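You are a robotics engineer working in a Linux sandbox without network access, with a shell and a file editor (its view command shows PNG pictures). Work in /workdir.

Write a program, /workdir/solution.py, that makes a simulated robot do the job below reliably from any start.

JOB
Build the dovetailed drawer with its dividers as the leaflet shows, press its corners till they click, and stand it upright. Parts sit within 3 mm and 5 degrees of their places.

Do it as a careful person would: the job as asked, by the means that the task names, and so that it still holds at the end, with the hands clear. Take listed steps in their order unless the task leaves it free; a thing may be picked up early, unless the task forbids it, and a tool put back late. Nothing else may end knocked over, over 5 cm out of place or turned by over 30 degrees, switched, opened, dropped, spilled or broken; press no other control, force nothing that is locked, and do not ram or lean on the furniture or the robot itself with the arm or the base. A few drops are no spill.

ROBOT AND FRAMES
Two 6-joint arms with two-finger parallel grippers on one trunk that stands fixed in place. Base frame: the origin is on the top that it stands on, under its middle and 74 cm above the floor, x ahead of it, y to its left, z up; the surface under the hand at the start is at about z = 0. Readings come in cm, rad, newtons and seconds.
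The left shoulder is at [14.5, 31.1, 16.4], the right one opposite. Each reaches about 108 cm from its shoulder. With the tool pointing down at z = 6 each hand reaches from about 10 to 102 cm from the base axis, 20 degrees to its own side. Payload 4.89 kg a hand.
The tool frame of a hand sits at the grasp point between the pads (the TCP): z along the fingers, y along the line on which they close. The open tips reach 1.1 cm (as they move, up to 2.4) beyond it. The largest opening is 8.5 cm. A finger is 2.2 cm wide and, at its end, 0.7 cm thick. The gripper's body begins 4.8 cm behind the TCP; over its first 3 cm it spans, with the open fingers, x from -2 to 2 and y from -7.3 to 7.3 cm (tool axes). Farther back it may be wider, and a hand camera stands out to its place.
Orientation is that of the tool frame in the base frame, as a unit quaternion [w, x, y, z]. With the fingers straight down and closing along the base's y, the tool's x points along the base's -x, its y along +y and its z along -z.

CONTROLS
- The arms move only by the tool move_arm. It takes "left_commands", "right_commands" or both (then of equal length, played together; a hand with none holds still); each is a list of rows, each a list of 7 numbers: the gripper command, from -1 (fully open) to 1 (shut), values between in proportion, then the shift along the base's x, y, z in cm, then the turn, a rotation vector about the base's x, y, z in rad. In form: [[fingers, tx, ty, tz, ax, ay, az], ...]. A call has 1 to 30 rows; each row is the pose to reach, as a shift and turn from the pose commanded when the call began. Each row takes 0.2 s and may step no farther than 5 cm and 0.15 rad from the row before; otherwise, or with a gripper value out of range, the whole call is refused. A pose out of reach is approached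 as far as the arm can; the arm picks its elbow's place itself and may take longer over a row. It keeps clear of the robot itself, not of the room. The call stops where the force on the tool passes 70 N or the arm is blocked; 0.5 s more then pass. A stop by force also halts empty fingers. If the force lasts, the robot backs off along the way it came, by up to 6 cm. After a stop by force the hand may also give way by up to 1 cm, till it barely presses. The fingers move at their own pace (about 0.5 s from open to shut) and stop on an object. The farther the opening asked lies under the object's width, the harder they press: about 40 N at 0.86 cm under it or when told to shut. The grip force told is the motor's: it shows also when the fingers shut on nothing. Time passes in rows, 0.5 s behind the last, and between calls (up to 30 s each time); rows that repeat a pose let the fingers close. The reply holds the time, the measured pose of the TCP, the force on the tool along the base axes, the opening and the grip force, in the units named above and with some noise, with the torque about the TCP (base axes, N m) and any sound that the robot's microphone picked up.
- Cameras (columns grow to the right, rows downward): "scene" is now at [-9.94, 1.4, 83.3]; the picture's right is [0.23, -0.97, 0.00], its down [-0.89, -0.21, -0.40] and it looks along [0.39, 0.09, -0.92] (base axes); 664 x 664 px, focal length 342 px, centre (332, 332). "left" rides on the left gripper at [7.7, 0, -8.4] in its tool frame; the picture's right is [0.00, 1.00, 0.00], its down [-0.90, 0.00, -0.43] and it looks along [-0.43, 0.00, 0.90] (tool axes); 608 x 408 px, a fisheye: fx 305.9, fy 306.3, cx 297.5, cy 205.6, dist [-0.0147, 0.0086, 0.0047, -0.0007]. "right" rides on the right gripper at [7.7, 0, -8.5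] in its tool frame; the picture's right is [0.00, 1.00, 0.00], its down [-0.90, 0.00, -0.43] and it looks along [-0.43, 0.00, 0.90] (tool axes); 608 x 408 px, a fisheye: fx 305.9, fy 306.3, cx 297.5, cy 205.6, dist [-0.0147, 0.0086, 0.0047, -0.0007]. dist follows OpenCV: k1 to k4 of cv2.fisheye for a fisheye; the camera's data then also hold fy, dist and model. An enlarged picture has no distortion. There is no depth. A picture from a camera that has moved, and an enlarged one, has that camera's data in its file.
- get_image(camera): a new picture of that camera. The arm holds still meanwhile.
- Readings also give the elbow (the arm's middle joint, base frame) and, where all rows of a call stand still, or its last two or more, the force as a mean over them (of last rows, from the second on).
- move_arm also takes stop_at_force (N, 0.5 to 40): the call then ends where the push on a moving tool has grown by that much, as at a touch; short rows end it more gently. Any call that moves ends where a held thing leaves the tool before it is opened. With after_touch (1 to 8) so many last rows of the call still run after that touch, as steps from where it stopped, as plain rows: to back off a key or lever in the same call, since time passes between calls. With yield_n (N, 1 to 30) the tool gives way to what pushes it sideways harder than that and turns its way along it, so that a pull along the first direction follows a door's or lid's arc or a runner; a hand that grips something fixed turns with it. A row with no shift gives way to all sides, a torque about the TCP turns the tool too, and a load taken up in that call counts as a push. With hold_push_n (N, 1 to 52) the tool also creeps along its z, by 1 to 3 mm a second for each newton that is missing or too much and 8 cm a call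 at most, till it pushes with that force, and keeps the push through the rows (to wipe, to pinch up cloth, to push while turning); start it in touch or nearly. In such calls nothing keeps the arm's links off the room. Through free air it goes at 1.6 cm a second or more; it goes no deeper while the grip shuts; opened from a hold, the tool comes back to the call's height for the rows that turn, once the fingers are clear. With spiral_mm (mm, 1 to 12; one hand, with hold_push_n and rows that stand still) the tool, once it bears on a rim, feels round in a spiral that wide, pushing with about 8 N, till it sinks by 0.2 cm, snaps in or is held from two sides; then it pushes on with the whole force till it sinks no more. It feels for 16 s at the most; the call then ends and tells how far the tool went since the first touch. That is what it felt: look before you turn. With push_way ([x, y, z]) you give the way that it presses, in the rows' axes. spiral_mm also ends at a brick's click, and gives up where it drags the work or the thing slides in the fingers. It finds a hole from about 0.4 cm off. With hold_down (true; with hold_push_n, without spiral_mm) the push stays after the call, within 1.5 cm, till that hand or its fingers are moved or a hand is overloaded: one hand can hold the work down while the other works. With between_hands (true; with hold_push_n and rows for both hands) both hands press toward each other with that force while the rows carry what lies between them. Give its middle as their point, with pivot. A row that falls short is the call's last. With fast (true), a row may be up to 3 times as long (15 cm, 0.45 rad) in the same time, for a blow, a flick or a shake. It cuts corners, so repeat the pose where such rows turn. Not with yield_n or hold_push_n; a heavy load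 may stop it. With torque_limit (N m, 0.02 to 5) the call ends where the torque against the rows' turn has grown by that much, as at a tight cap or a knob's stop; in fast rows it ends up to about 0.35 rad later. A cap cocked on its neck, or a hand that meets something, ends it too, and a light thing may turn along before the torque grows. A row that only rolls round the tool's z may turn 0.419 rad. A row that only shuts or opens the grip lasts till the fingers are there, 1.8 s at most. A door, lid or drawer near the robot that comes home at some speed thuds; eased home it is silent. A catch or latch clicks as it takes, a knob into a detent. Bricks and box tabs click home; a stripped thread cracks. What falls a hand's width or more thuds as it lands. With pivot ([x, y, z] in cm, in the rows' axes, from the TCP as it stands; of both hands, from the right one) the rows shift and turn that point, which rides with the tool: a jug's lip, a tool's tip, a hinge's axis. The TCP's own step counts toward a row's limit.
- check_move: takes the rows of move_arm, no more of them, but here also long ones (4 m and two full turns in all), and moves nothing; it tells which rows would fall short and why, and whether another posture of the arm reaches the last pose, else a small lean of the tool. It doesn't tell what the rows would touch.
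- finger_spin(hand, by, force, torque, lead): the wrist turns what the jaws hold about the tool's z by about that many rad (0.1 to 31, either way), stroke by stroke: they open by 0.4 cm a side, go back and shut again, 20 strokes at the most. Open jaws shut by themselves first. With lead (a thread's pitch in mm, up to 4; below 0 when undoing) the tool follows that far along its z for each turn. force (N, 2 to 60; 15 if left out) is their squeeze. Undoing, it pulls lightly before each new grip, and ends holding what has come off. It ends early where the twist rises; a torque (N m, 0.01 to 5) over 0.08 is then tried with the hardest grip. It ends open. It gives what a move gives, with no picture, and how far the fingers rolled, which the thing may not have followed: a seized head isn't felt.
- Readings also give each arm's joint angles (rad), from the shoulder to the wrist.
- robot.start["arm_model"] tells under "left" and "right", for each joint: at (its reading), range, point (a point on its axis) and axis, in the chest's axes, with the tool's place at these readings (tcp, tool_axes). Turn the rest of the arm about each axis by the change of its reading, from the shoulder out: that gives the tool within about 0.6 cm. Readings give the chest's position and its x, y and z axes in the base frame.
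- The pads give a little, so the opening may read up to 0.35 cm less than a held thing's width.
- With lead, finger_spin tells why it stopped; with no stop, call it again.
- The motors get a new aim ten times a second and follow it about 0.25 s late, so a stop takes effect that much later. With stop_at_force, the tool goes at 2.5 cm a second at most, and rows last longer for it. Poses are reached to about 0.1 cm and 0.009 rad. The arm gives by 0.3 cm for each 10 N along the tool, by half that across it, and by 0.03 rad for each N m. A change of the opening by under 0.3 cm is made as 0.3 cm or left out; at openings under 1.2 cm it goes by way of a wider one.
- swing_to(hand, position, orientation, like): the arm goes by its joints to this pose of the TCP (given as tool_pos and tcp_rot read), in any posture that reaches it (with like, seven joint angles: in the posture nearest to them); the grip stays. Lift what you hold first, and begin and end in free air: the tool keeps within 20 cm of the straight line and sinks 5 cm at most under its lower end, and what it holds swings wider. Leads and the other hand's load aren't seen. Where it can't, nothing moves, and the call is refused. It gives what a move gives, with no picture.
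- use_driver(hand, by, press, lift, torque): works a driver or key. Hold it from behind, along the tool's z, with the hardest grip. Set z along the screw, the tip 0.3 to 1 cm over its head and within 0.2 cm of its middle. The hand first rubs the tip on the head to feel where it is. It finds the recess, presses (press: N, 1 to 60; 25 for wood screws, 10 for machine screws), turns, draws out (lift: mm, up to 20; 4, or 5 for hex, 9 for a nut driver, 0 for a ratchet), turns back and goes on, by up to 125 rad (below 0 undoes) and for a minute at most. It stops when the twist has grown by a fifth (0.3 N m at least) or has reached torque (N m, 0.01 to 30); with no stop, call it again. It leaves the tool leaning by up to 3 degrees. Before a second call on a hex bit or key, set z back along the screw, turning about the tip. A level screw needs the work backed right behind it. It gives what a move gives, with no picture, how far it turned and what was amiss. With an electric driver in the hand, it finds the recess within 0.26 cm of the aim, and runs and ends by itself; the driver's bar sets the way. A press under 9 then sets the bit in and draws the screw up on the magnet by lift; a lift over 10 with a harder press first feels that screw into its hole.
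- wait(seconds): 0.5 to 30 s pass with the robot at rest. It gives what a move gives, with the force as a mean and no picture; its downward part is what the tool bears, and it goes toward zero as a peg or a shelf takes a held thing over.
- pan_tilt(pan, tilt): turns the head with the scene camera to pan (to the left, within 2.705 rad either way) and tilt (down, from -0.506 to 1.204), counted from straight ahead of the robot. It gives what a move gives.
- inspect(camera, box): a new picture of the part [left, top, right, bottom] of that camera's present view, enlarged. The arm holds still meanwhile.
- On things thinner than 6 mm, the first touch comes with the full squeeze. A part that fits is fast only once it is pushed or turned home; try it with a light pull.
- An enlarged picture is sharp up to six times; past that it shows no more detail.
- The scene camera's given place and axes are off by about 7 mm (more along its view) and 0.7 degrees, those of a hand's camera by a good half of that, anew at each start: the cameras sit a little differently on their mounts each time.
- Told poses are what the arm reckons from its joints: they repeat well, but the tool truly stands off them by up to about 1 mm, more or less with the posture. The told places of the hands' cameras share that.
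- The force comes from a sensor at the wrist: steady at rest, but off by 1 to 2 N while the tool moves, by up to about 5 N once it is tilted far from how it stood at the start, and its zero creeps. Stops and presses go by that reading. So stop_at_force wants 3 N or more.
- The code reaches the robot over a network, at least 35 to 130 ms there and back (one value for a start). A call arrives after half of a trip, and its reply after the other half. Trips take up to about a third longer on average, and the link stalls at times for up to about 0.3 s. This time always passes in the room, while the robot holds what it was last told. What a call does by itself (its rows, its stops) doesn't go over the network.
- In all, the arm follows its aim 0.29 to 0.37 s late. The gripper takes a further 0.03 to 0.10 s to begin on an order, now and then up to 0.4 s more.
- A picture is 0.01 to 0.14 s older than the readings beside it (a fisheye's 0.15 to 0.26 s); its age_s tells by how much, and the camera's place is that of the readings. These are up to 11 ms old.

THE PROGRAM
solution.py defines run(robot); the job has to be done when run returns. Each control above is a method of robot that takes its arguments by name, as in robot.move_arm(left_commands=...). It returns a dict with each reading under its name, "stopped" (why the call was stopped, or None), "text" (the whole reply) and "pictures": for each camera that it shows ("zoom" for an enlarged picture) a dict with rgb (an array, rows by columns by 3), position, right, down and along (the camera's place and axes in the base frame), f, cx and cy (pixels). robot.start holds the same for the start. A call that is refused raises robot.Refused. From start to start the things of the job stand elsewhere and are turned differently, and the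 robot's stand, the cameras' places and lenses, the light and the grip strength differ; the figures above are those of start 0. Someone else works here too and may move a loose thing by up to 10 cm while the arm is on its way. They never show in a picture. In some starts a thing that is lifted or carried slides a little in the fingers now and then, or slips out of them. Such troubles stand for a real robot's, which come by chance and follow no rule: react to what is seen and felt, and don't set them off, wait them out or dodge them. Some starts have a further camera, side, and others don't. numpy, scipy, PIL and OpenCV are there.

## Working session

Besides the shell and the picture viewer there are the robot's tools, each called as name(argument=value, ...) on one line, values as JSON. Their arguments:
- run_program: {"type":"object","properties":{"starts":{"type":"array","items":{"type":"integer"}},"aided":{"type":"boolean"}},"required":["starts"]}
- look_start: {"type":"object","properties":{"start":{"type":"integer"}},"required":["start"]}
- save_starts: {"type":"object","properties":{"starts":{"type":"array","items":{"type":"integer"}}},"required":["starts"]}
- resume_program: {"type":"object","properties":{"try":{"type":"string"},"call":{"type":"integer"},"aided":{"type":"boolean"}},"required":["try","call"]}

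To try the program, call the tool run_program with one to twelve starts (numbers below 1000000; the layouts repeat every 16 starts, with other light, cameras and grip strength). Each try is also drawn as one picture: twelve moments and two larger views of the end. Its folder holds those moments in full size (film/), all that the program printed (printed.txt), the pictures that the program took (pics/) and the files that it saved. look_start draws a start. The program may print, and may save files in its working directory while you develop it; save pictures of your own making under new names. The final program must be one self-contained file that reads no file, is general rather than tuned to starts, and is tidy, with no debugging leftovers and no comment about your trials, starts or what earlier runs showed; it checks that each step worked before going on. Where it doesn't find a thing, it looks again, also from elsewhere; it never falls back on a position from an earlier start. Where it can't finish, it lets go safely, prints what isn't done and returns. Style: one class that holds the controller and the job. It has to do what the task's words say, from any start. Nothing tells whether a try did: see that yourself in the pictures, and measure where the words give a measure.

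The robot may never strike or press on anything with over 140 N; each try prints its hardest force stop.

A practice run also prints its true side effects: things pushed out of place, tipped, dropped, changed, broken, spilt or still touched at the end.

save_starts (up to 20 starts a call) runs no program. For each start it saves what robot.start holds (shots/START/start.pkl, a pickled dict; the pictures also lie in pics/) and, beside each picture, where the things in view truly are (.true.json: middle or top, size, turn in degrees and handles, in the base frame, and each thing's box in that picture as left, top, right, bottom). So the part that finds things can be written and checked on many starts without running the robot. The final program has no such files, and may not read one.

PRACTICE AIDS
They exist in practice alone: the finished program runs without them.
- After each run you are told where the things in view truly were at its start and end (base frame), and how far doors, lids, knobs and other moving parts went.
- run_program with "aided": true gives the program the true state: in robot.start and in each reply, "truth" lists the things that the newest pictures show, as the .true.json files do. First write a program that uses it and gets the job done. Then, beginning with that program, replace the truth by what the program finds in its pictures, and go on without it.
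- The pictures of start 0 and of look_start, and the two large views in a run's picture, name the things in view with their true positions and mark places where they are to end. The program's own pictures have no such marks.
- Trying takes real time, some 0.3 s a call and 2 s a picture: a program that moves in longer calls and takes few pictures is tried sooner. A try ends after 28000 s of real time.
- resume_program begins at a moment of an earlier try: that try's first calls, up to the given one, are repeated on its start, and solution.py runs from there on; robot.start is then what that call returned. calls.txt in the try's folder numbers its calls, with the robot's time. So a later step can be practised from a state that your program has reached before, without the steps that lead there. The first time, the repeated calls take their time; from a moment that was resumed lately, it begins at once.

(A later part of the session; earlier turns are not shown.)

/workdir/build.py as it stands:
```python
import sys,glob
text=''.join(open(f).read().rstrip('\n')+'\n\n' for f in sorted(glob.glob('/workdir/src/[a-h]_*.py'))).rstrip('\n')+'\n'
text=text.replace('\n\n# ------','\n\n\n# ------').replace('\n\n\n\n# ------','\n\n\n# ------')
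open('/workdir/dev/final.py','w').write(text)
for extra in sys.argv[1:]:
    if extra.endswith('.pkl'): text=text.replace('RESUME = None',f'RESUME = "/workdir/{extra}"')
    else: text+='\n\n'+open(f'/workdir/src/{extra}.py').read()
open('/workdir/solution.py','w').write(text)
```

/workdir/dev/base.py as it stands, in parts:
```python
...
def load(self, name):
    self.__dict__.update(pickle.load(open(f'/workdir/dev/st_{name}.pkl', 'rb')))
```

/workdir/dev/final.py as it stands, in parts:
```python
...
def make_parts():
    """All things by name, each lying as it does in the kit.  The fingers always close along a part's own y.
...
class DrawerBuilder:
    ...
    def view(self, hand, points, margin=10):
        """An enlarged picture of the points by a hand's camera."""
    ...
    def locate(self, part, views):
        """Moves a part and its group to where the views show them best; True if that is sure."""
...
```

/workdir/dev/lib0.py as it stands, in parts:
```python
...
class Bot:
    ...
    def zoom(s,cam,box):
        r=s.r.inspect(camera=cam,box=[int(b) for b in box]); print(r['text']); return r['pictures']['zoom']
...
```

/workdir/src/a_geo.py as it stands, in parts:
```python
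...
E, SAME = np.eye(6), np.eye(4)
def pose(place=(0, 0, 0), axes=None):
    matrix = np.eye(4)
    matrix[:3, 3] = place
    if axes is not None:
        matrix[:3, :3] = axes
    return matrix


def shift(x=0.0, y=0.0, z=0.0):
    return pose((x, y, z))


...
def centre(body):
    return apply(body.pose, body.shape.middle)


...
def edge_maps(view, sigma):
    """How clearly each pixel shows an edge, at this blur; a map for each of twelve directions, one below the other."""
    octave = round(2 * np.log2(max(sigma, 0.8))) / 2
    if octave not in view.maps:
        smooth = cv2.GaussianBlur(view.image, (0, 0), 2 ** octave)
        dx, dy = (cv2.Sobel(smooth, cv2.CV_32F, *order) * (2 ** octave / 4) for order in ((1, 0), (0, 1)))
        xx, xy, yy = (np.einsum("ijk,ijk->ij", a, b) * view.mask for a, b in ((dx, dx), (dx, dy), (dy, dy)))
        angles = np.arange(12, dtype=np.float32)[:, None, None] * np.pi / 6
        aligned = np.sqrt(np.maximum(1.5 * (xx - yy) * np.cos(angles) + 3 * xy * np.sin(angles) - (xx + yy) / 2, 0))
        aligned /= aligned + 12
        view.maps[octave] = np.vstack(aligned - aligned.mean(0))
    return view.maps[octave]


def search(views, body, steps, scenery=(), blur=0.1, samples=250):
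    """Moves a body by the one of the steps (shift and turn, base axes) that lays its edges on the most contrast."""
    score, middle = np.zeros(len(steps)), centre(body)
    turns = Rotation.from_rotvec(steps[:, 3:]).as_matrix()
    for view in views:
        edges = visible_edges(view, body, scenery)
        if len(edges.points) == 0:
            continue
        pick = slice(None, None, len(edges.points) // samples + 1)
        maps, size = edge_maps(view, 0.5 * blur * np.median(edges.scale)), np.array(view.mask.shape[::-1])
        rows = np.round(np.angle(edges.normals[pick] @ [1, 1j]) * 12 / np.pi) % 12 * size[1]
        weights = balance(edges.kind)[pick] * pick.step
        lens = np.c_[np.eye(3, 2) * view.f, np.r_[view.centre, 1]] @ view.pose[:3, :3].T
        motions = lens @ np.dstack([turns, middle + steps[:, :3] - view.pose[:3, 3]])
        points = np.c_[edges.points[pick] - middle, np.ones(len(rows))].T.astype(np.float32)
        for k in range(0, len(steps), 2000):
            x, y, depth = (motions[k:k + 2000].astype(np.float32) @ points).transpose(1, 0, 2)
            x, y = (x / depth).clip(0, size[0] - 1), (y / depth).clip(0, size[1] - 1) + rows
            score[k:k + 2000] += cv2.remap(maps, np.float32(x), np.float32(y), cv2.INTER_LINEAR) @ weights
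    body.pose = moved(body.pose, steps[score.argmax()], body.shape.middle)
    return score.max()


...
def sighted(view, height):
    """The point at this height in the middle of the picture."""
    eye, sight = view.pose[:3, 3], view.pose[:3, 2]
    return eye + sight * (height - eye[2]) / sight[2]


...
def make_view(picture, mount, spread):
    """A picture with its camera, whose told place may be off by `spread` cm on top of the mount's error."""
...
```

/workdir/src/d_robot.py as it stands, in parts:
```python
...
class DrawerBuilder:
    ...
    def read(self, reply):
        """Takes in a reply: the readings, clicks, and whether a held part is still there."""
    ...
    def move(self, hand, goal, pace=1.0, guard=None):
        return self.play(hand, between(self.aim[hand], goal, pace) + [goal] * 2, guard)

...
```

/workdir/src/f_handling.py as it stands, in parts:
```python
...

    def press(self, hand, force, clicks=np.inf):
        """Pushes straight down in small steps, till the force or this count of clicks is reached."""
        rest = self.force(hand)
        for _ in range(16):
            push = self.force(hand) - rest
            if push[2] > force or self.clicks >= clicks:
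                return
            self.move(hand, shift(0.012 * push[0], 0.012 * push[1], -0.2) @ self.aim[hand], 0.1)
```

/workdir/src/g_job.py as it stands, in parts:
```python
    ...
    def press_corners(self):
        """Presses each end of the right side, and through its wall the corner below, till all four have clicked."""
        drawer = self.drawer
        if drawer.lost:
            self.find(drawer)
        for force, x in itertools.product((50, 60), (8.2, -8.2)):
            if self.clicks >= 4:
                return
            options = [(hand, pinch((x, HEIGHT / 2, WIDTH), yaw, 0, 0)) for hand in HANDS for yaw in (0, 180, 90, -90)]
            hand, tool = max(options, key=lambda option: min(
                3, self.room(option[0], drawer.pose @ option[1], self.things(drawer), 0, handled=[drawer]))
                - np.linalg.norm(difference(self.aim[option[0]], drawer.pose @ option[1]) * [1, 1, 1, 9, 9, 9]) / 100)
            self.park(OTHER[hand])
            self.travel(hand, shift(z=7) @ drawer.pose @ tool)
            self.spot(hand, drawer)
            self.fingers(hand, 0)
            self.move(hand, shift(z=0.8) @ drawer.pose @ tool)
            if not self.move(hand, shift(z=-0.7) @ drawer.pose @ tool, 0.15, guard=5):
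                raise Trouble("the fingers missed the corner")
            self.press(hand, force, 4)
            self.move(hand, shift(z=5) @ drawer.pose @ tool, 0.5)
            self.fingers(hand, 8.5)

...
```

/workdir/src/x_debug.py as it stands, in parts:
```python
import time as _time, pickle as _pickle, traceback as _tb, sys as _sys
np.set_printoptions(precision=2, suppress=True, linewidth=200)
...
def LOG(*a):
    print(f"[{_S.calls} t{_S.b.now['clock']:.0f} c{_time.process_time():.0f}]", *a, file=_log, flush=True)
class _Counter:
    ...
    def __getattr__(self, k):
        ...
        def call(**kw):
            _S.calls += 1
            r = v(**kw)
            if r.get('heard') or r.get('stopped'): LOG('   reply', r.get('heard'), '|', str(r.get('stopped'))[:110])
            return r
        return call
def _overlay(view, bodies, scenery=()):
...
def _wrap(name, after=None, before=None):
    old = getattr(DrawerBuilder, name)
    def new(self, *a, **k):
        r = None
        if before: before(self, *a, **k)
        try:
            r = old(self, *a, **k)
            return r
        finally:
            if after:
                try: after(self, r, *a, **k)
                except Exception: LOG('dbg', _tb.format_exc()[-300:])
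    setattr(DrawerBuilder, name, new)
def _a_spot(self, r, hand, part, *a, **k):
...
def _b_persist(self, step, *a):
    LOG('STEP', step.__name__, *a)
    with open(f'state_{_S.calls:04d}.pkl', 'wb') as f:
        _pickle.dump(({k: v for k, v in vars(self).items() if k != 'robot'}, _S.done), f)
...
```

View /workdir/pics/m.png

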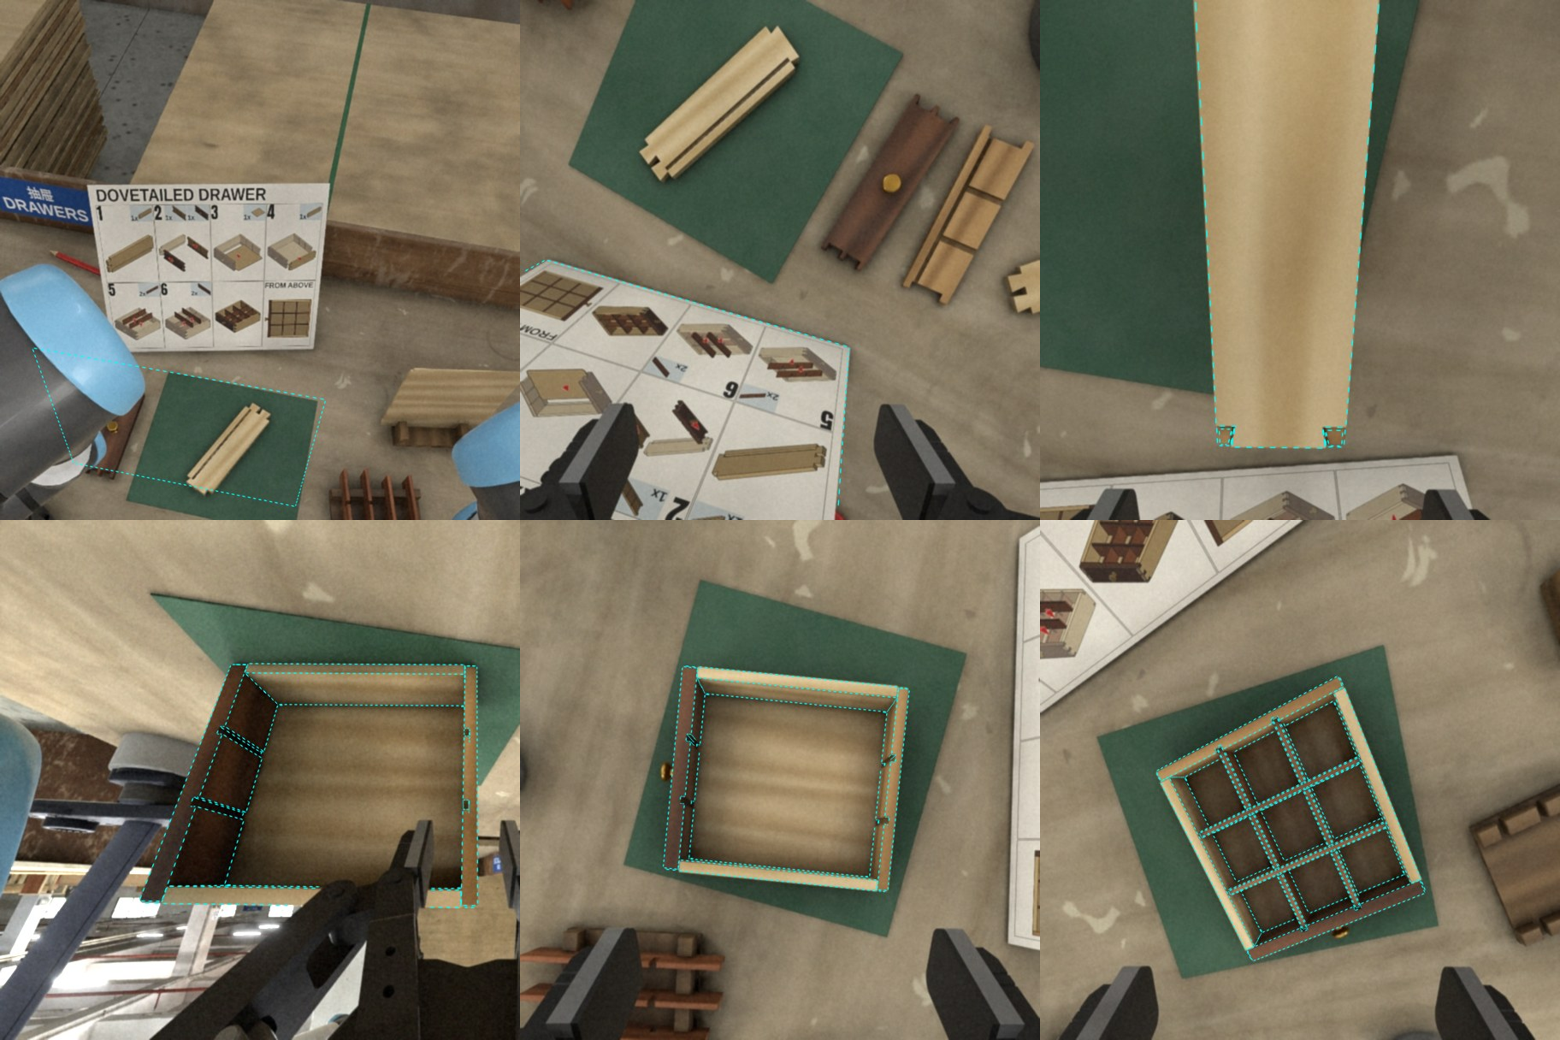

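```bash
cd /workdir && python3 - <<'E'
p='src/a_geo.py';s=open(p).read()
s=s.replace("""    eye, sight = view.pose[:3, 3], view.pose[:3, 2]
""","""    eye = view.pose[:3, 3]
    sight = view.pose[:3, :3] @ np.r_[np.divide(view.mask.shape[::-1], 2) - view.centre, view.f]
""")
s=s.replace("""        view.maps[octave] = np.vstack(aligned - aligned.mean(0))
""","""        view.maps[octave] = np.vstack(np.uint8(128.5 + 127 * (aligned - aligned.mean(0))))
""")
s=s.replace("""cv2.remap(maps, np.float32(x), np.float32(y), cv2.INTER_LINEAR) @ weights""","""(cv2.remap(maps, np.float32(x), np.float32(y), cv2.INTER_LINEAR) - 128.0) @ weights""")
open(p,'w').write(s)
p='src/f_handling.py';s=open(p).read()
s=s.replace('''    def press(self, hand, force, clicks=np.inf):
        """Pushes straight down in small steps, till the force or this count of clicks is reached."""''','''    def press(self, hand, force, clicks=np.inf, stride=0.2):
        """Pushes straight down in steps, till the force or this count of clicks is reached."""''')
s=s.replace('''            self.move(hand, shift(0.012 * push[0], 0.012 * push[1], -0.2) @ self.aim[hand], 0.1)''','''            deeper = min(stride, 0.1 + 0.03 * (force - push[2]))
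            self.move(hand, shift(0.012 * push[0], 0.012 * push[1], -deeper) @ self.aim[hand], stride / 2)''')
open(p,'w').write(s)
p='src/g_job.py';s=open(p).read()
s=s.replace("for force, x in itertools.product((50, 60), (8.2, -8.2)):","for x in (8.2, -8.2):")
s=s.replace("self.press(hand, force, 4)","self.press(hand, 55, 4, 0.4)")
open(p,'w').write(s)
p='src/x_debug.py';s=open(p).read()
s=s.replace("""            return r
        return call""","""            if r.get('heard'): LOG('   text', r['text'][-200:].replace(chr(10), ' / '))
            return r
        return call""")
s=s.replace("LOG('STEP', step.__name__, *a)","LOG('STEP', step.__name__, *a, 'rss', _res.getrusage(0).ru_maxrss // 1024)")
s=s.replace("import time as _time,","import resource as _res, time as _time,")
s=s.replace("    setattr(DrawerBuilder, name, new)","    new.__name__ = name\n    setattr(DrawerBuilder, name, new)")
open(p,'w').write(s)
E
python3 build.py x_debug; cat > dev/mem.py <<'E'
from lab import *
import resource,time
print(resource.getrusage(0).ru_maxrss//1024)
parts=make_parts()
def pic(f):
    d=json.load(open(f+'.json')); d['rgb']=np.array(Image.open(f+'.png').convert('RGB')); return d
fs=sorted(glob.glob('/workdir/runs/040_start0/pics/*zoom.png'))[:6]
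views=[make_view(pic(f[:-4]),Record(pose=SAME),0.01) for f in fs]
print([v.image.shape for v in views],resource.getrusage(0).ru_maxrss//1024)
b=DrawerBuilder.__new__(DrawerBuilder); b.parts=parts; b.mat=np.array([[1,0,-45.],[-1,0,15],[0,1,-25],[0,-1,-3]])
for n,v in [('leaflet',views[:1])]+[(n,views[1:]) for n in ("left side", "back", "rack", "right side", "front", "holder")]:
    t=time.time();b.locate(parts[n],v);print(n,centre(parts[n]),parts[n].merit,resource.getrusage(0).ru_maxrss//1024,time.time()-t)
E
cd dev && python3 mem.py
```

```text
80
[(664, 664, 3), (608, 608, 3), (608, 608, 3), (608, 608, 3), (608, 608, 3), (608, 608, 3)] 137
leaflet [62.63 22.17 13.25] 0.7893226212474169 217 1.9242613315582275
left side [31.91  9.43  0.7 ] 0.9843350484878438 234 2.049316167831421
back [29.41 40.95  0.5 ] 0.9365310368856334 238 1.1669631004333496
rack [ 22.55 -19.31   1.4 ] 0.7708614439757593 247 4.093907594680786
right side [25.89 57.25  0.5 ] 0.9853273742719196 247 1.6136009693145752
front [30.49 31.71  0.7 ] 0.7022724299242382 247 1.328643560409546
holder [ 45.37 -26.92   1.7 ] 0.6527656833144246 256 11.606845140457153
```

run_program(starts=[17,18,19,20,21,22,23,24,25,26])

```text
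start 17: the program ran to its end; ended at 960 s after 385 calls; force stops 0; side effects: none; picture: runs/041_start17/film.png
truly, at the start (base frame, cm): left drawer side middle [30.3, -2.9, 0.7], turned 150.0 degrees; drawer bottom middle [60.8, -25.2, 9.9], turned 69.0 degrees; long divider middle [21.0, -24.7, 2.9], turned 19.0 degrees; short divider middle [23.4, -31.9, 2.9], turned 19.0 degrees; long divider middle [22.2, -28.3, 2.9], turned 19.0 degrees; short divider middle [24.6, -35.5, 2.9], turned 19.0 degrees; drawer front middle [21.7, 22.0, 1.5], turned -93.0 degrees; drawer back middle [37.2, 33.0, 0.5], turned -90.0 degrees; right drawer side middle [29.7, 46.4, 0.5], turned 166.0 degrees; carpenter pencil middle [70.0, 42.0, 0.4], turned 75.0 degrees; drawer leaflet middle [66.7, 7.1, 13.3], turned -88.0 degrees; bottom holder middle [60.6, -25.1, 1.7], turned -21.0 degrees
truly, at the end (base frame, cm): left drawer side middle [32.1, 6.9, 3.0], turned 0.0 degrees; drawer bottom middle [32.2, -2.0, 1.4], turned 0.0 degrees; long divider middle [32.3, 0.8, 3.5], turned 0.0 degrees; short divider middle [29.1, -2.1, 3.5], turned 90.0 degrees; long divider middle [32.3, -5.0, 3.5], turned 0.0 degrees; short divider middle [35.5, -2.1, 3.5], turned 90.0 degrees; drawer front middle [21.4, -2.0, 3.0], turned 0.0 degrees; drawer back middle [42.0, -2.1, 3.0], turned 0.0 degrees; right drawer side middle [32.0, -11.1, 3.0], turned 0.0 degrees
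162 s: the back is not where it was
Not done: make all four corners click

start 18: the program ran to its end; ended at 243 s after 79 calls; force stops 0; side effects: none; picture: runs/041_start18/film.png
truly, at the start (base frame, cm): left drawer side middle [19.2, 12.4, 0.7], turned 145.0 degrees; drawer bottom middle [53.7, -24.0, 9.9], turned 65.0 degrees; long divider middle [23.3, -14.7, 2.9], turned -27.0 degrees; short divider middle [19.9, -21.5, 2.9], turned -27.0 degrees; long divider middle [21.6, -18.1, 2.9], turned -27.0 degrees; short divider middle [18.2, -24.9, 2.9], turned -27.0 degrees; drawer front middle [29.1, 30.6, 1.5], turned -84.0 degrees; drawer back middle [32.0, 43.9, 0.5], turned -86.0 degrees; right drawer side middle [28.7, 60.7, 0.5], turned 156.0 degrees; drawer leaflet middle [66.2, 19.6, 13.3], turned -87.0 degrees
truly, at the end (base frame, cm): left drawer side middle [19.2, 12.4, 0.7], turned 145.0 degrees; drawer bottom middle [53.7, -24.0, 9.9], turned 65.0 degrees; long divider middle [23.3, -14.7, 2.9], turned -27.0 degrees; short divider middle [19.9, -21.5, 2.9], turned -27.0 degrees; long divider middle [21.6, -18.1, 2.9], turned -27.0 degrees; short divider middle [18.2, -24.9, 2.9], turned -27.0 degrees; drawer front middle [29.1, 30.6, 1.5], turned -84.0 degrees; drawer back middle [32.0, 43.9, 0.5], turned -86.0 degrees; right drawer side middle [28.7, 60.7, 0.5], turned 156.0 degrees
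71 s: the right camera could not be calibrated
104 s: the right camera could not be calibrated
136 s: the right camera could not be calibrated
169 s: the right camera could not be calibrated
202 s: the right camera could not be calibrated
235 s: the right camera could not be calibrated
Not done: calibrate the right camera; calibrate the left camera; lay the left side on the mat; fit the back; fit the front; fit the bottom; fit the right side; press the corners; stand the drawer upright; fit the first long divider; fit the second long divider; fit the first short divider; fit the second short divider; check the drawer; make all four corners click

start 19: the program ran to its end; ended at 950 s after 392 calls; force stops 0; side effects: none; picture: runs/041_start19/film.png
truly, at the start (base frame, cm): left drawer side middle [32.9, -4.4, 0.7], turned -129.0 degrees; drawer bottom middle [44.2, -34.5, 9.9], turned 93.0 degrees; long divider middle [24.9, -25.2, 2.9], turned 29.0 degrees; short divider middle [28.6, -31.9, 2.9], turned 29.0 degrees; long divider middle [26.8, -28.5, 2.9], turned 29.0 degrees; short divider middle [30.5, -35.2, 2.9], turned 29.0 degrees; drawer front middle [23.8, 22.1, 1.5], turned -91.0 degrees; drawer back middle [25.3, 34.8, 0.5], turned -77.0 degrees; right drawer side middle [37.2, 46.9, 0.5], turned 172.0 degrees; drawer leaflet middle [63.3, -0.8, 13.3], turned -96.0 degrees; carpenter pencil middle [70.0, 42.0, 0.4], turned 75.0 degrees; bottom holder middle [44.0, -34.5, 1.7], turned 3.0 degrees
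truly, at the end (base frame, cm): left drawer side middle [31.5, 5.8, 3.0], turned -10.0 degrees; drawer bottom middle [30.3, -3.1, 1.4], turned 170.0 degrees; long divider middle [30.8, -0.3, 3.5], turned -10.0 degrees; short divider middle [27.1, -2.6, 3.5], turned 81.0 degrees; long divider middle [29.8, -6.0, 3.5], turned -9.0 degrees; short divider middle [33.5, -3.7, 3.5], turned 81.0 degrees; drawer front middle [19.6, -1.4, 3.0], turned -10.0 degrees; drawer back middle [39.9, -4.8, 3.0], turned -10.0 degrees; right drawer side middle [28.5, -12.0, 3.0], turned -10.0 degrees; bottom holder middle [44.2, -34.5, 1.7], turned 2.0 degrees
197 s: the right arm did not get through (out of reach)
286 s: the bottom slipped out of the fingers
570 s: the first long divider slipped out of the fingers
Not done: make all four corners click

start 20: the program ran to its end; ended at 970 s after 392 calls; force stops 0; side effects: none; picture: runs/041_start20/film.png
truly, at the start (base frame, cm): left drawer side middle [31.4, 17.2, 0.7], turned -4.0 degrees; drawer bottom middle [45.6, -28.1, 9.9], turned 79.0 degrees; long divider middle [21.5, -11.5, 2.9], turned -22.0 degrees; short divider middle [18.7, -18.6, 2.9], turned -22.0 degrees; long divider middle [20.1, -15.0, 2.9], turned -22.0 degrees; short divider middle [17.2, -22.1, 2.9], turned -22.0 degrees; drawer front middle [29.6, 30.7, 1.5], turned -81.0 degrees; drawer back middle [27.9, 40.2, 0.5], turned -96.0 degrees; right drawer side middle [26.0, 55.1, 0.5], turned 32.0 degrees; drawer leaflet middle [69.2, 15.1, 13.3], turned -90.0 degrees; board holder middle [19.4, -16.8, 1.4], turned -112.0 degrees; bottom holder middle [45.4, -28.1, 1.7], turned -11.0 degrees
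truly, at the end (base frame, cm): left drawer side middle [30.5, 16.8, 3.0], turned 10.0 degrees; drawer bottom middle [32.4, 8.1, 1.4], turned 10.0 degrees; long divider middle [31.9, 10.9, 3.5], turned 10.0 degrees; short divider middle [29.3, 7.5, 3.5], turned -79.0 degrees; long divider middle [32.9, 5.2, 3.5], turned 10.0 degrees; short divider middle [35.6, 8.6, 3.5], turned -80.0 degrees; drawer front middle [21.7, 6.0, 3.0], turned 10.0 degrees; drawer back middle [42.0, 9.8, 3.0], turned 10.0 degrees; right drawer side middle [33.8, -0.9, 3.0], turned 10.0 degrees
312 s: the bottom is not where it was
327 s: the bottom is not where it was
Not done: make all four corners click

start 21: the program ran to its end; ended at 555 s after 218 calls; force stops 0; side effects: none; picture: runs/041_start21/film.png
truly, at the start (base frame, cm): left drawer side middle [31.5, -8.2, 0.7], turned -158.0 degrees; drawer bottom middle [44.4, -38.5, 9.9], turned 91.0 degrees; long divider middle [28.4, -28.9, 2.9], turned -30.0 degrees; short divider middle [24.6, -35.5, 2.9], turned -30.0 degrees; long divider middle [26.5, -32.2, 2.9], turned -30.0 degrees; short divider middle [22.6, -38.8, 2.9], turned -30.0 degrees; drawer front middle [32.8, 16.7, 1.5], turned -84.0 degrees; drawer back middle [36.1, 24.7, 0.5], turned -94.0 degrees; right drawer side middle [23.1, 38.1, 0.5], turned 13.0 degrees; drawer leaflet middle [64.4, -15.1, 13.3], turned -88.0 degrees; carpenter pencil middle [65.0, 37.0, 0.4], turned 75.0 degrees; bottom holder middle [44.2, -38.5, 1.7], turned 1.0 degrees; board holder middle [25.5, -33.8, 1.4], turned -120.0 degrees
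truly, at the end (base frame, cm): left drawer side middle [28.0, 2.0, 0.7], turned -20.0 degrees; drawer bottom middle [27.6, 0.4, 9.7], turned 160.0 degrees; long divider middle [28.4, -28.9, 2.9], turned -30.0 degrees; short divider middle [24.6, -35.5, 2.9], turned -30.0 degrees; long divider middle [26.5, -32.2, 2.9], turned -30.0 degrees; short divider middle [22.6, -38.8, 2.9], turned -30.0 degrees; drawer front middle [18.0, 5.6, 9.7], turned -20.0 degrees; drawer back middle [37.4, -1.4, 9.7], turned -20.0 degrees; right drawer side middle [24.5, 38.6, 0.5], turned 10.0 degrees; bottom holder middle [44.0, -38.5, 1.7], turned 1.0 degrees; board holder middle [25.5, -33.8, 1.4], turned -120.0 degrees
480 s: the right side is not where it should be
487 s: the right side is not where it should be
494 s: the right side is not where it should be
501 s: the right side is not where it should be
508 s: the right side is not where it should be
515 s: the right side is not where it should be
Not done: fit the right side; press the corners; stand the drawer upright; fit the first long divider; fit the second long divider; fit the first short divider; fit the second short divider; check the drawer; make all four corners click

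start 22: the program ran to its end; ended at 977 s after 379 calls; force stops 0; side effects: none; picture: runs/041_start22/film.png
truly, at the start (base frame, cm): left drawer side middle [31.8, 4.8, 0.7], turned 180.0 degrees; drawer bottom middle [44.7, -31.6, 9.9], turned 108.0 degrees; long divider middle [19.2, -20.6, 2.9], turned 13.0 degrees; short divider middle [20.9, -28.0, 2.9], turned 13.0 degrees; long divider middle [20.1, -24.3, 2.9], turned 13.0 degrees; short divider middle [21.8, -31.7, 2.9], turned 13.0 degrees; drawer front middle [35.3, 21.4, 1.5], turned -78.0 degrees; drawer back middle [26.9, 34.5, 0.5], turned -109.0 degrees; right drawer side middle [45.6, 49.7, 0.5], turned -29.0 degrees; drawer leaflet middle [67.2, -9.0, 13.3], turned -89.0 degrees; carpenter pencil middle [70.0, 42.0, 0.4], turned 75.0 degrees; bottom holder middle [44.5, -31.6, 1.7], turned 18.0 degrees
truly, at the end (base frame, cm): left drawer side middle [29.4, 5.9, 3.0], turned -10.0 degrees; drawer bottom middle [28.1, -2.9, 1.4], turned 170.0 degrees; long divider middle [28.6, -0.1, 3.5], turned -10.0 degrees; short divider middle [25.0, -2.4, 3.5], turned 80.0 degrees; long divider middle [27.6, -5.8, 3.5], turned -10.0 degrees; short divider middle [31.3, -3.5, 3.5], turned 80.0 degrees; drawer front middle [17.4, -1.1, 3.0], turned -10.0 degrees; drawer back middle [37.7, -4.7, 3.0], turned -10.0 degrees; right drawer side middle [26.2, -11.8, 3.0], turned -10.0 degrees
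Not done: make all four corners click

start 23: the program ran to its end; ended at 236 s after 97 calls; force stops 0; side effects: none; picture: runs/041_start23/film.png
truly, at the start (base frame, cm): left drawer side middle [31.7, 3.2, 0.7], turned -4.0 degrees; drawer bottom middle [36.7, -37.7, 9.9], turned 61.0 degrees; long divider middle [18.6, -18.4, 2.9], turned 4.0 degrees; short divider middle [19.2, -26.0, 2.9], turned 4.0 degrees; long divider middle [18.9, -22.2, 2.9], turned 4.0 degrees; short divider middle [19.5, -29.8, 2.9], turned 4.0 degrees; drawer front middle [26.0, 19.3, 1.5], turned -85.0 degrees; drawer back middle [35.2, 33.8, 0.5], turned -77.0 degrees; right drawer side middle [36.3, 51.5, 0.5], turned -165.0 degrees; drawer leaflet middle [66.1, -8.3, 13.3], turned -96.0 degrees; carpenter pencil middle [70.0, 42.0, 0.4], turned 75.0 degrees
truly, at the end (base frame, cm): left drawer side middle [32.0, 9.0, 0.7], turned 0.0 degrees; drawer bottom middle [36.7, -37.7, 9.9], turned 61.0 degrees; long divider middle [18.6, -18.4, 2.9], turned 4.0 degrees; short divider middle [19.2, -26.0, 2.9], turned 4.0 degrees; long divider middle [18.9, -22.2, 2.9], turned 4.0 degrees; short divider middle [19.5, -29.8, 2.9], turned 4.0 degrees; drawer front middle [25.0, 19.0, 1.5], turned -150.0 degrees; drawer back middle [42.0, 8.9, 9.7], turned 0.0 degrees; right drawer side middle [36.3, 51.5, 0.5], turned -165.0 degrees; bottom holder middle [36.5, -37.6, 1.7], turned -29.0 degrees
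220 s: the front slipped out of the fingers
226 s: there is no room to take the front
226 s: there is no room to take the front
226 s: there is no room to take the front
226 s: there is no room to take the front
226 s: there is no room to take the front
Not done: fit the front; fit the bottom; fit the right side; press the corners; stand the drawer upright; fit the first long divider; fit the second long divider; fit the first short divider; fit the second short divider; check the drawer; make all four corners click

start 24: the program ran to its end; ended at 211 s after 73 calls; force stops 0; side effects: none; picture: runs/041_start24/film.png
truly, at the start (base frame, cm): left drawer side middle [33.0, -17.6, 0.7], turned -48.0 degrees; drawer bottom middle [43.7, -47.2, 9.9], turned 92.0 degrees; long divider middle [24.2, -32.0, 2.9], turned -4.0 degrees; short divider middle [23.7, -39.6, 2.9], turned -4.0 degrees; long divider middle [24.0, -35.8, 2.9], turned -4.0 degrees; short divider middle [24.8, -43.5, 2.9], turned -4.0 degrees; drawer front middle [16.4, 10.4, 1.5], turned -88.0 degrees; drawer back middle [23.0, 19.9, 0.5], turned -93.0 degrees; right drawer side middle [25.9, 30.3, 0.5], turned 174.0 degrees; drawer leaflet middle [62.8, -11.0, 13.3], turned -97.0 degrees; bottom holder middle [43.5, -47.2, 1.7], turned 2.0 degrees; board holder middle [23.9, -37.7, 1.4], turned -94.0 degrees; carpenter pencil middle [65.0, 32.0, 0.4], turned 75.0 degrees
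truly, at the end (base frame, cm): left drawer side middle [29.0, -1.7, 0.7], turned -19.0 degrees; drawer bottom middle [43.7, -47.2, 9.9], turned 92.0 degrees; long divider middle [24.2, -32.0, 2.9], turned -4.0 degrees; short divider middle [23.7, -39.6, 2.9], turned -4.0 degrees; long divider middle [24.0, -35.8, 2.9], turned -4.0 degrees; short divider middle [24.8, -43.5, 2.9], turned -4.0 degrees; drawer front middle [16.4, 10.4, 1.5], turned -88.0 degrees; drawer back middle [43.3, -9.4, 0.7], turned -180.0 degrees; right drawer side middle [25.9, 30.3, 0.5], turned 174.0 degrees; bottom holder middle [43.5, -47.2, 1.7], turned 2.0 degrees; board holder middle [23.9, -37.7, 1.4], turned -94.0 degrees
188 s: the back slipped out of the fingers
205 s: there is no room to take the back
205 s: there is no room to take the back
205 s: there is no room to take the back
205 s: there is no room to take the back
205 s: there is no room to take the back
Not done: fit the back; fit the front; fit the bottom; fit the right side; press the corners; stand the drawer upright; fit the first long divider; fit the second long divider; fit the first short divider; fit the second short divider; check the drawer; make all four corners click

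start 25: the program ran to its end; ended at 1004 s after 416 calls; force stops 0; side effects: none; picture: runs/041_start25/film.png
truly, at the start (base frame, cm): left drawer side middle [30.2, 11.6, 0.7], turned 166.0 degrees; drawer bottom middle [49.0, -22.2, 9.9], turned 97.0 degrees; long divider middle [20.3, -14.4, 2.9], turned 1.0 degrees; short divider middle [20.5, -22.0, 2.9], turned 1.0 degrees; long divider middle [20.4, -18.2, 2.9], turned 1.0 degrees; short divider middle [20.5, -25.8, 2.9], turned 1.0 degrees; drawer front middle [37.6, 32.6, 1.5], turned -82.0 degrees; drawer back middle [31.9, 41.6, 0.5], turned -94.0 degrees; right drawer side middle [38.0, 52.8, 0.5], turned -163.0 degrees; drawer leaflet middle [64.3, 14.2, 13.3], turned -92.0 degrees; bottom holder middle [48.8, -22.3, 1.7], turned 7.0 degrees; carpenter pencil middle [70.0, 52.0, 0.4], turned 75.0 degrees; board holder middle [20.4, -20.1, 1.4], turned -89.0 degrees
truly, at the end (base frame, cm): left drawer side middle [33.0, 15.1, 3.0], turned 21.0 degrees; drawer bottom middle [36.4, 6.8, 1.4], turned 21.0 degrees; long divider middle [35.3, 9.5, 3.5], turned 21.0 degrees; short divider middle [33.3, 5.6, 3.5], turned -69.0 degrees; long divider middle [37.4, 4.0, 3.5], turned 21.0 degrees; short divider middle [39.3, 7.9, 3.5], turned -69.0 degrees; drawer front middle [26.3, 2.9, 3.0], turned 21.0 degrees; drawer back middle [45.5, 10.2, 3.0], turned 21.0 degrees; right drawer side middle [39.4, -1.8, 3.0], turned 21.0 degrees
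427 s: the right side slipped out of the fingers
757 s: the second long divider does not sit in its place
Not done: make all four corners click

start 26: the program ran to its end; ended at 974 s after 385 calls; force stops 0; side effects: none; picture: runs/041_start26/film.png
truly, at the start (base frame, cm): left drawer side middle [32.5, 14.3, 0.7], turned 119.0 degrees; drawer bottom middle [53.3, -12.1, 9.9], turned 118.0 degrees; long divider middle [31.9, -6.1, 2.9], turned -21.0 degrees; short divider middle [29.2, -13.2, 2.9], turned -21.0 degrees; long divider middle [30.6, -9.6, 2.9], turned -21.0 degrees; short divider middle [27.8, -16.7, 2.9], turned -21.0 degrees; drawer front middle [27.4, 42.9, 1.5], turned -83.0 degrees; drawer back middle [31.0, 54.3, 0.5], turned -86.0 degrees; right drawer side middle [25.0, 70.8, 0.5], turned -75.0 degrees; board holder middle [29.9, -11.4, 1.4], turned -111.0 degrees; bottom holder middle [53.1, -12.2, 1.7], turned 28.0 degrees; drawer leaflet middle [61.4, 28.8, 13.3], turned -71.0 degrees
truly, at the end (base frame, cm): left drawer side middle [33.6, 22.1, 3.0], turned 29.0 degrees; drawer bottom middle [38.1, 14.4, 1.4], turned 29.0 degrees; long divider middle [36.7, 16.9, 3.5], turned 28.0 degrees; short divider middle [35.3, 12.9, 3.5], turned -61.0 degrees; long divider middle [39.5, 11.8, 3.5], turned 28.0 degrees; short divider middle [41.0, 15.9, 3.5], turned -61.0 degrees; drawer front middle [28.6, 9.2, 3.0], turned 29.0 degrees; drawer back middle [46.7, 19.0, 3.0], turned 29.0 degrees; right drawer side middle [42.2, 6.3, 3.0], turned 29.0 degrees
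229 s: the front is not where it was
Not done: make all four corners click
```

```bash
cd /workdir; for n in 17 19 20 22 25 26; do echo == $n; grep -h "reply snap\|reply [a-z].*|\|pressed (5\|TROUBLE\|END\|STEP let_go" runs/041_start$n/log.txt | cut -c1-170; done; grep -h "text" runs/041_start17/log.txt | head -3
```

```text
== 17
[60 t162 c42] TROUBLE the back is not where it was < spot < fetch < fit_in < persist < build
[88 t219 c49]    reply snap | None
[88 t220 c49] pressed (50, 1) force [ 1.56  2.82 15.31] clicks 1 z 10.43 [ 0.09 -0.01  0.04  0.03 -0.01  0.04]
[122 t301 c54]    reply snap | None
[122 t303 c54] pressed (50, 2) force [ 1.05  2.35 16.38] clicks 2 z 11.80 [0.09 0.04 0.06 0.02 0.04 0.06]
[199 t486 c71]    reply snap | None
[216 t521 c71] pressed (55, 4, 0.4) force [-4.22  1.56 59.54] clicks 3 z 21.49 
[230 t548 c72] pressed (55, 4, 0.4) force [-2.89  3.63 58.86] clicks 3 z 21.50 
[383 t941 c150] STEP let_go rss 452
[385 t960 c150] END
== 19
[75 t186 c48]    reply snap | None
[75 t188 c48] pressed (50, 1) force [-2.4   0.86 13.63] clicks 1 z 10.20 [ 0.06 -0.01  0.08  0.03 -0.    0.08]
[79 t197 c48] TROUBLE the right arm did not get through (out of reach) < play < travel < park < fetch < fit_in < persist
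[105 t251 c53]    reply snap | None
[105 t253 c53] pressed (50, 2) force [-3.26  0.59 15.06] clicks 2 z 11.73 [ 0.08  0.01 -0.    0.04  0.01 -0.  ]
[119 t286 c54] TROUBLE the bottom slipped out of the fingers < read < play < move < fetch < fit_in < persist
[186 t441 c73]    reply snap | None
[202 t472 c74] pressed (55, 4, 0.4) force [-4.78  3.82 59.09] clicks 3 z 21.53 
[215 t496 c75] pressed (55, 4, 0.4) force [-3.09  1.86 56.63] clicks 3 z 21.55 
[246 t570 c82] TROUBLE the first long divider slipped out of the fingers < read < play < move < fetch < fit_in < persist
[391 t931 c160] STEP let_go rss 455
[392 t950 c160] END
== 20
[81 t204 c48]    reply snap | None
[81 t206 c48] pressed (50, 1) force [-0.4   0.89 15.24] clicks 1 z 10.34 [ 0.08  0.01  0.02  0.03 -0.    0.02]
[114 t281 c53]    reply snap | None
[114 t283 c53] pressed (50, 2) force [ 0.42  3.27 14.9 ] clicks 2 z 11.86 [ 0.1  -0.    0.02  0.05 -0.    0.02]
[125 t312 c54] TROUBLE the bottom is not where it was < spot < fetch < fit_in < persist < build
[132 t327 c59] TROUBLE the bottom is not where it was < spot < fetch < fit_in < persist < build
[218 t538 c86]    reply snap | None
[221 t545 c86] pressed (55, 4, 0.4) force [-4.51  1.03 58.33] clicks 3 z 21.57 
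[234 t570 c86] pressed (55, 4, 0.4) force [-2.58  1.77 57.34] clicks 3 z 21.58 
[391 t953 c161] STEP let_go rss 455
[392 t970 c162] END
== 22
[86 t235 c52]    reply snap | None
[86 t237 c52] pressed (50, 1) force [-0.75  2.31 11.65] clicks 1 z 10.38 [ 0.04  0.    0.06 -0.    0.02  0.06]
[117 t311 c58]    reply snap | None
[117 t313 c58] pressed (50, 2) force [ 0.26  2.16 13.44] clicks 2 z 11.86 [ 0.08 -0.04  0.06  0.05 -0.02  0.06]
[193 t494 c77]    reply snap | None
[197 t503 c77] pressed (55, 4, 0.4) force [-4.15  0.84 58.49] clicks 3 z 21.58 
[211 t530 c78] pressed (55, 4, 0.4) force [-2.42  2.92 58.25] clicks 3 z 21.58 
[378 t958 c155] STEP let_go rss 455
[379 t977 c155] END
== 25
[85 t218 c51]    reply snap | None
[85 t220 c51] pressed (50, 1) force [ 0.83 -0.43 15.95] clicks 1 z 10.23 [ 0.13 -0.05  0.01  0.07 -0.02  0.01]
[117 t294 c57]    reply snap | None
[117 t296 c57] pressed (50, 2) force [-0.12  3.79 13.29] clicks 2 z 10.08 [ 0.1  -0.04  0.    0.04 -0.05 -0.  ]
[171 t425 c67]    reply thud | stopped in row 6 (left hand): the held thing left the tool; the commanded pose is now the measured one
[171 t427 c67] TROUBLE the right side slipped out of the fingers < read < play < travel < fit_in < persist < build < run
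[224 t535 c76]    reply snap | None
[227 t542 c76] pressed (55, 4, 0.4) force [-3.81  0.58 57.38] clicks 3 z 21.57 
[240 t567 c77] pressed (55, 4, 0.4) force [-2.72  2.45 56.92] clicks 3 z 21.58 
[321 t757 c109] TROUBLE the second long divider does not sit in its place < fit_in < persist < build < run < <module> < _run_code < _run_module_as_main
[415 t987 c167] STEP let_go rss 455
[416 t1004 c167] END
== 26
[78 t204 c48]    reply snap | None
[78 t206 c48] pressed (50, 1) force [-0.76 -0.58 14.11] clicks 1 z 10.50 [ 0.08  0.01  0.05  0.04 -0.02  0.05]
[86 t229 c49] TROUBLE the front is not where it was < spot < fetch < fit_in < persist < build
[120 t315 c56]    reply snap | None
[120 t317 c56] pressed (50, 2) force [-1.81  2.55 14.34] clicks 2 z 10.48 [ 0.05 -0.01  0.06  0.02 -0.03  0.06]
[212 t543 c74]    reply snap | None
[216 t551 c74] pressed (55, 4, 0.4) force [-4.56  0.94 61.42] clicks 3 z 21.55 
[229 t577 c74] pressed (55, 4, 0.4) force [-3.38  2.4  56.85] clicks 3 z 21.57 
[384 t957 c151] STEP let_go rss 455
[385 t974 c151] END
[88 t219 c49]    text low a turn about the tool's z of: [3.491, -2.443] / chest position: [-0.01, -0.0, 16.39] / chest axes: [[1.0, 0.0, 0.0002], [0.0, 1.0, 0.0], [-0.0002, 0.0, 1.0]] / head pan, tilt: [0.101, 1.136] / heard: snap
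[122 t301 c54]    text turn about the tool's z of: [4.014, -1.92] / chest position: [-0.01, -0.0, 16.39] / chest axes: [[1.0, 0.0, 0.0001], [0.0, 1.0, 0.0001], [-0.0001, -0.0001, 1.0]] / head pan, tilt: [0.101, 1.136] / heard: snap
[199 t486 c71]    text low a turn about the tool's z of: [3.665, -2.443] / chest position: [-0.01, -0.0, 16.39] / chest axes: [[1.0, 0.0, 0.0001], [0.0, 1.0, 0.0], [-0.0001, 0.0, 1.0]] / head pan, tilt: [0.101, 1.136] / heard: snap
```

```bash
cd /workdir && grep -i "snap" runs/0[0-3]*/printed.txt | cut -c1-150; echo; cat runs/041_start18/log.txt | cut -c1-220 | sed -n '1,22p'; echo; grep -v "text\|vantage" runs/041_start21/log.txt | cut -c1-240 | tail -32
```

```text
runs/013_start0/printed.txt: 166.9 l press p[40.12, 9.12, 9.38] e[-0.03, 0.01, 0.44] F[-0.6, 0.0, 12.1] T[0.22, -0.57, 0.09] w5.59  {'heard': 'snap'}
runs/017_start0/printed.txt: 168.9 l press p[41.63, 16.0, 8.51] e[0.02, 0.05, 0.47] F[-1.2, -0.3, 12.4] T[0.25, -0.56, 0.1] w5.59  {'heard': 'snap'}
runs/019_start0/printed.txt: 159.4 l press p[38.58, 11.56, 9.52] e[0.03, 0.02, 0.66] F[-3.9, -2.0, 14.8] T[0.35, -0.65, 0.08] w5.59  {'heard': 'snap'}
runs/019_start0/printed.txt: 204.8 l press p[18.65, 11.62, 9.41] e[-0.04, 0.01, 0.45] F[-1.7, 1.0, 13.0] T[0.24, -0.46, 0.09] w5.59  {'heard': 'snap'}
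runs/027_start0/printed.txt: 353.8 l press p[26.03, 11.58, 20.42] e[0.0, -0.02, 0.28] F[-1.9, -0.7, 9.4] T[0.19, -0.48, 0.0] w5.59  {'heard': 'snap'}
runs/028_start0/printed.txt: 379.2 l press p[38.9, 11.36, 21.58] e[0.07, -0.04, 0.75] F[-4.5, 1.5, 22.8] T[0.0, 0.14, 0.02] w0.0  {'heard': 'snap'}

[0 t0 c1] STEP survey rss 89
[8 t16 c1] vantage left True [31.45 59.66 36.05] along [-0.13 -0.07 -0.99]
[10 t19 c2] vantage left True [33.21 41.51 35.37] along [-0.18 -0.26 -0.95]
[12 t22 c2] vantage left True [36.98 16.97 34.83] along [-0.28 -0.27 -0.92]
[15 t31 c3] vantage right True [ 27.19 -27.04  35.36] along [-0.18  0.26 -0.95]
[17 t34 c3] vantage right True [ 46.84 -25.85  35.77] along [-0.07  0.2  -0.98]
[18 t34 c5] locate leaflet views 1 [66.24 19.29 13.25] x3.4 y93.4 up[0. 0. 1.] merit 0.90 ok True
[18 t34 c7] locate left side views 5 [18.76 12.59  0.7 ] x145.1 y-124.9 up[0. 0. 1.] merit 0.85 ok True
[18 t34 c9] locate back views 5 [31.85 44.27  0.5 ] x4.1 y94.1 up[-1.  0.  0.] merit 0.95 ok True
[18 t34 c14] locate rack views 5 [ 20.56 -19.86   1.4 ] x-25.9 y64.1 up[0. 0. 1.] merit 0.77 ok True
[18 t34 c17] locate right side views 5 [28.77 61.06  0.5 ] x156.0 y-114.0 up[0. 0. 1.] merit 0.99 ok True
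[18 t34 c19] locate front views 5 [28.97 30.91  0.7 ] x1.1 y91.1 up[-1.  0.  0.] merit 0.66 ok True
[18 t34 c37] locate holder views 5 [ 53.21 -23.85   1.7 ] x63.4 y153.4 up[0. 0. 1.] merit 0.55 ok True
[18 t34 c37] STEP calibrate right rss 266
[22 t71 c37] TROUBLE the right camera could not be calibrated < calibrate < persist < build < run < <module> < _run_code
[22 t71 c37] calibrate right share 0.84 mount [0. 0. 0. 0. 0. 0.] side [18.76 12.59  0.7 ] x145.1 y-124.9 up[0. 0. 1.]
[26 t88 c38] vantage left True [24.48 19.89 34.89] along [-0.28 -0.27 -0.92]
[27 t88 c38] locate left side views 1 [19.04 12.54  0.7 ] x145.1 y-124.9 up[0. 0. 1.] merit 0.99 ok True
[33 t104 c39] TROUBLE the right camera could not be calibrated < calibrate < persist < build < run < <module> < _run_code
[33 t104 c39] calibrate right share 0.84 mount [0. 0. 0. 0. 0. 0.] side [19.04 12.54  0.7 ] x145.1 y-124.9 up[0. 0. 1.]
[37 t120 c40] vantage left True [24.71 19.77 34.81] along [-0.28 -0.27 -0.92]
[38 t120 c41] locate left side views 1 [18.96 12.56  0.7 ] x145.1 y-124.9 up[0. 0. 1.] merit 0.99 ok True

[134 t350 c55] spot right bottom [ 44.31 -38.19   9.85] x91.1 y-178.8 up[0.01 0.02 1.  ] share 0.80 seen 174
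[137 t358 c55] fetched bottom by right width 0.41 along [-0.02  0.01 -1.  ] place [27.62  0.36 17.88] along [-0.  0. -1.]
[143 t377 c61] look bottom close False share 0.73/0.76 seen 203/1047 misfit [ 0.27 -0.26 20.93  0.28 -0.23 20.85] grip [-0.5   1.16 17.8 ] drawer [27.92  1.99  9.63] -20.02
[151 t389 c62] look bottom close True share 0.91/0.80 seen 142/565 misfit [ 0.03  0.02 17.96  0.04  0.06 17.94] grip [-0.52  1.16 17.71] drawer [27.91  1.97  9.67] -19.92
[156 t408 c62]    reply None | stopped in row 23 (right hand): the force on the tool changed by as much as was asked; the commanded pose now 
[156 t414 c62] sunk [ 0.09 -0.    0.    0.1   0.02 -0.06] force [ 0.1  0.  -0.1]
[159 t418 c62] pressed (8,) force [-2.58  0.02  9.88] clicks 2 z 17.90 [ 0.03  0.08 -0.05 -0.   -0.   -0.03]
[162 t420 c64] look bottom close False share 0.96/0.67 seen 184/694 misfit [ 0.26 -0.11  0.05  0.25 -0.14  0.19] grip [-0.8   1.11 17.56] drawer [27.92  1.98  9.68] -19.98
[165 t426 c64] STEP fit_in right side rss 275
[171 t445 c64] spot left right side [22.94 38.07  0.49] x13.0 y103.0 up[-0.  0.  1.] share 0.95 seen 105
[173 t448 c65] spot left right side [22.92 38.01  0.48] x13.1 y103.1 up[-0.  0.  1.] share 0.98 seen 103
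[176 t456 c65] fetched right side by left width 5.60 along [-0.49 -0.11 -0.86] place [28.27  1.86 20.53] along [-0.47  0.17 -0.86]
[183 t480 c68] TROUBLE the right side is not where it should be < look < align < fit_in < persist < build < run
[183 t480 c68] look right side close False share 0.19/0.50 seen 229/516 misfit [ 0.05 -0.06  4.49  0.08  0.03  4.42] grip [10.04  2.8  17.64] drawer [27.87  2.01  9.68] -20.01
[184 t483 c68] fetched right side by left width 5.60 along [-0.48  0.17 -0.86] place [28.22  1.86 20.52] along [-0.47  0.17 -0.86]
[188 t487 c71] TROUBLE the right side is not where it should be < look < align < fit_in < persist < build < run
[188 t487 c71] look right side close False share 0.19/0.50 seen 225/536 misfit [ 0.   -0.02  4.38 -0.03 -0.1   4.45] grip [10.04  2.8  17.64] drawer [27.88  2.03  9.67] -20.03
[189 t490 c71] fetched right side by left width 5.60 along [-0.47  0.17 -0.87] place [28.23  1.88 20.51] along [-0.47  0.17 -0.86]
[193 t494 c74] TROUBLE the right side is not where it should be < look < align < fit_in < persist < build < run
[193 t494 c74] look right side close False share 0.22/0.47 seen 228/540 misfit [-0.01 -0.03  4.34 -0.03 -0.09  4.45] grip [10.04  2.8  17.64] drawer [27.88  2.03  9.67] -20.08
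[194 t497 c74] fetched right side by left width 5.60 along [-0.47  0.18 -0.87] place [28.23  1.89 20.52] along [-0.47  0.17 -0.86]
[198 t501 c77] TROUBLE the right side is not where it should be < look < align < fit_in < persist < build < run
[198 t501 c77] look right side close False share 0.17/0.49 seen 229/512 misfit [-0.05  0.05  4.44 -0.03  0.11  4.28] grip [10.04  2.8  17.64] drawer [27.87  2.02  9.66] -19.99
[199 t504 c77] fetched right side by left width 5.60 along [-0.48  0.18 -0.86] place [28.22  1.88 20.51] along [-0.47  0.17 -0.86]
[203 t508 c81] TROUBLE the right side is not where it should be < look < align < fit_in < persist < build < run
[203 t508 c81] look right side close False share 0.19/0.47 seen 226/476 misfit [ 0.01 -0.01  4.33 -0.01 -0.06  4.36] grip [10.04  2.8  17.64] drawer [27.95  2.04  9.66] -20.00
[204 t511 c81] fetched right side by left width 5.60 along [-0.47  0.17 -0.86] place [28.3   1.89 20.51] along [-0.47  0.17 -0.86]
[208 t515 c84] TROUBLE the right side is not where it should be < look < align < fit_in < persist < build < run
[208 t515 c84] look right side close False share 0.19/0.49 seen 224/528 misfit [ 0.09 -0.01  4.34  0.09  0.    4.44] grip [10.04  2.8  17.64] drawer [27.87  2.03  9.66] -19.92
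[208 t515 c84] STEP let_go rss 275
[213 t539 c85]    reply None | stopped in row 9 (left hand): the force on the tool changed by as much as was asked; the commanded pose now li
[218 t555 c85] END
```

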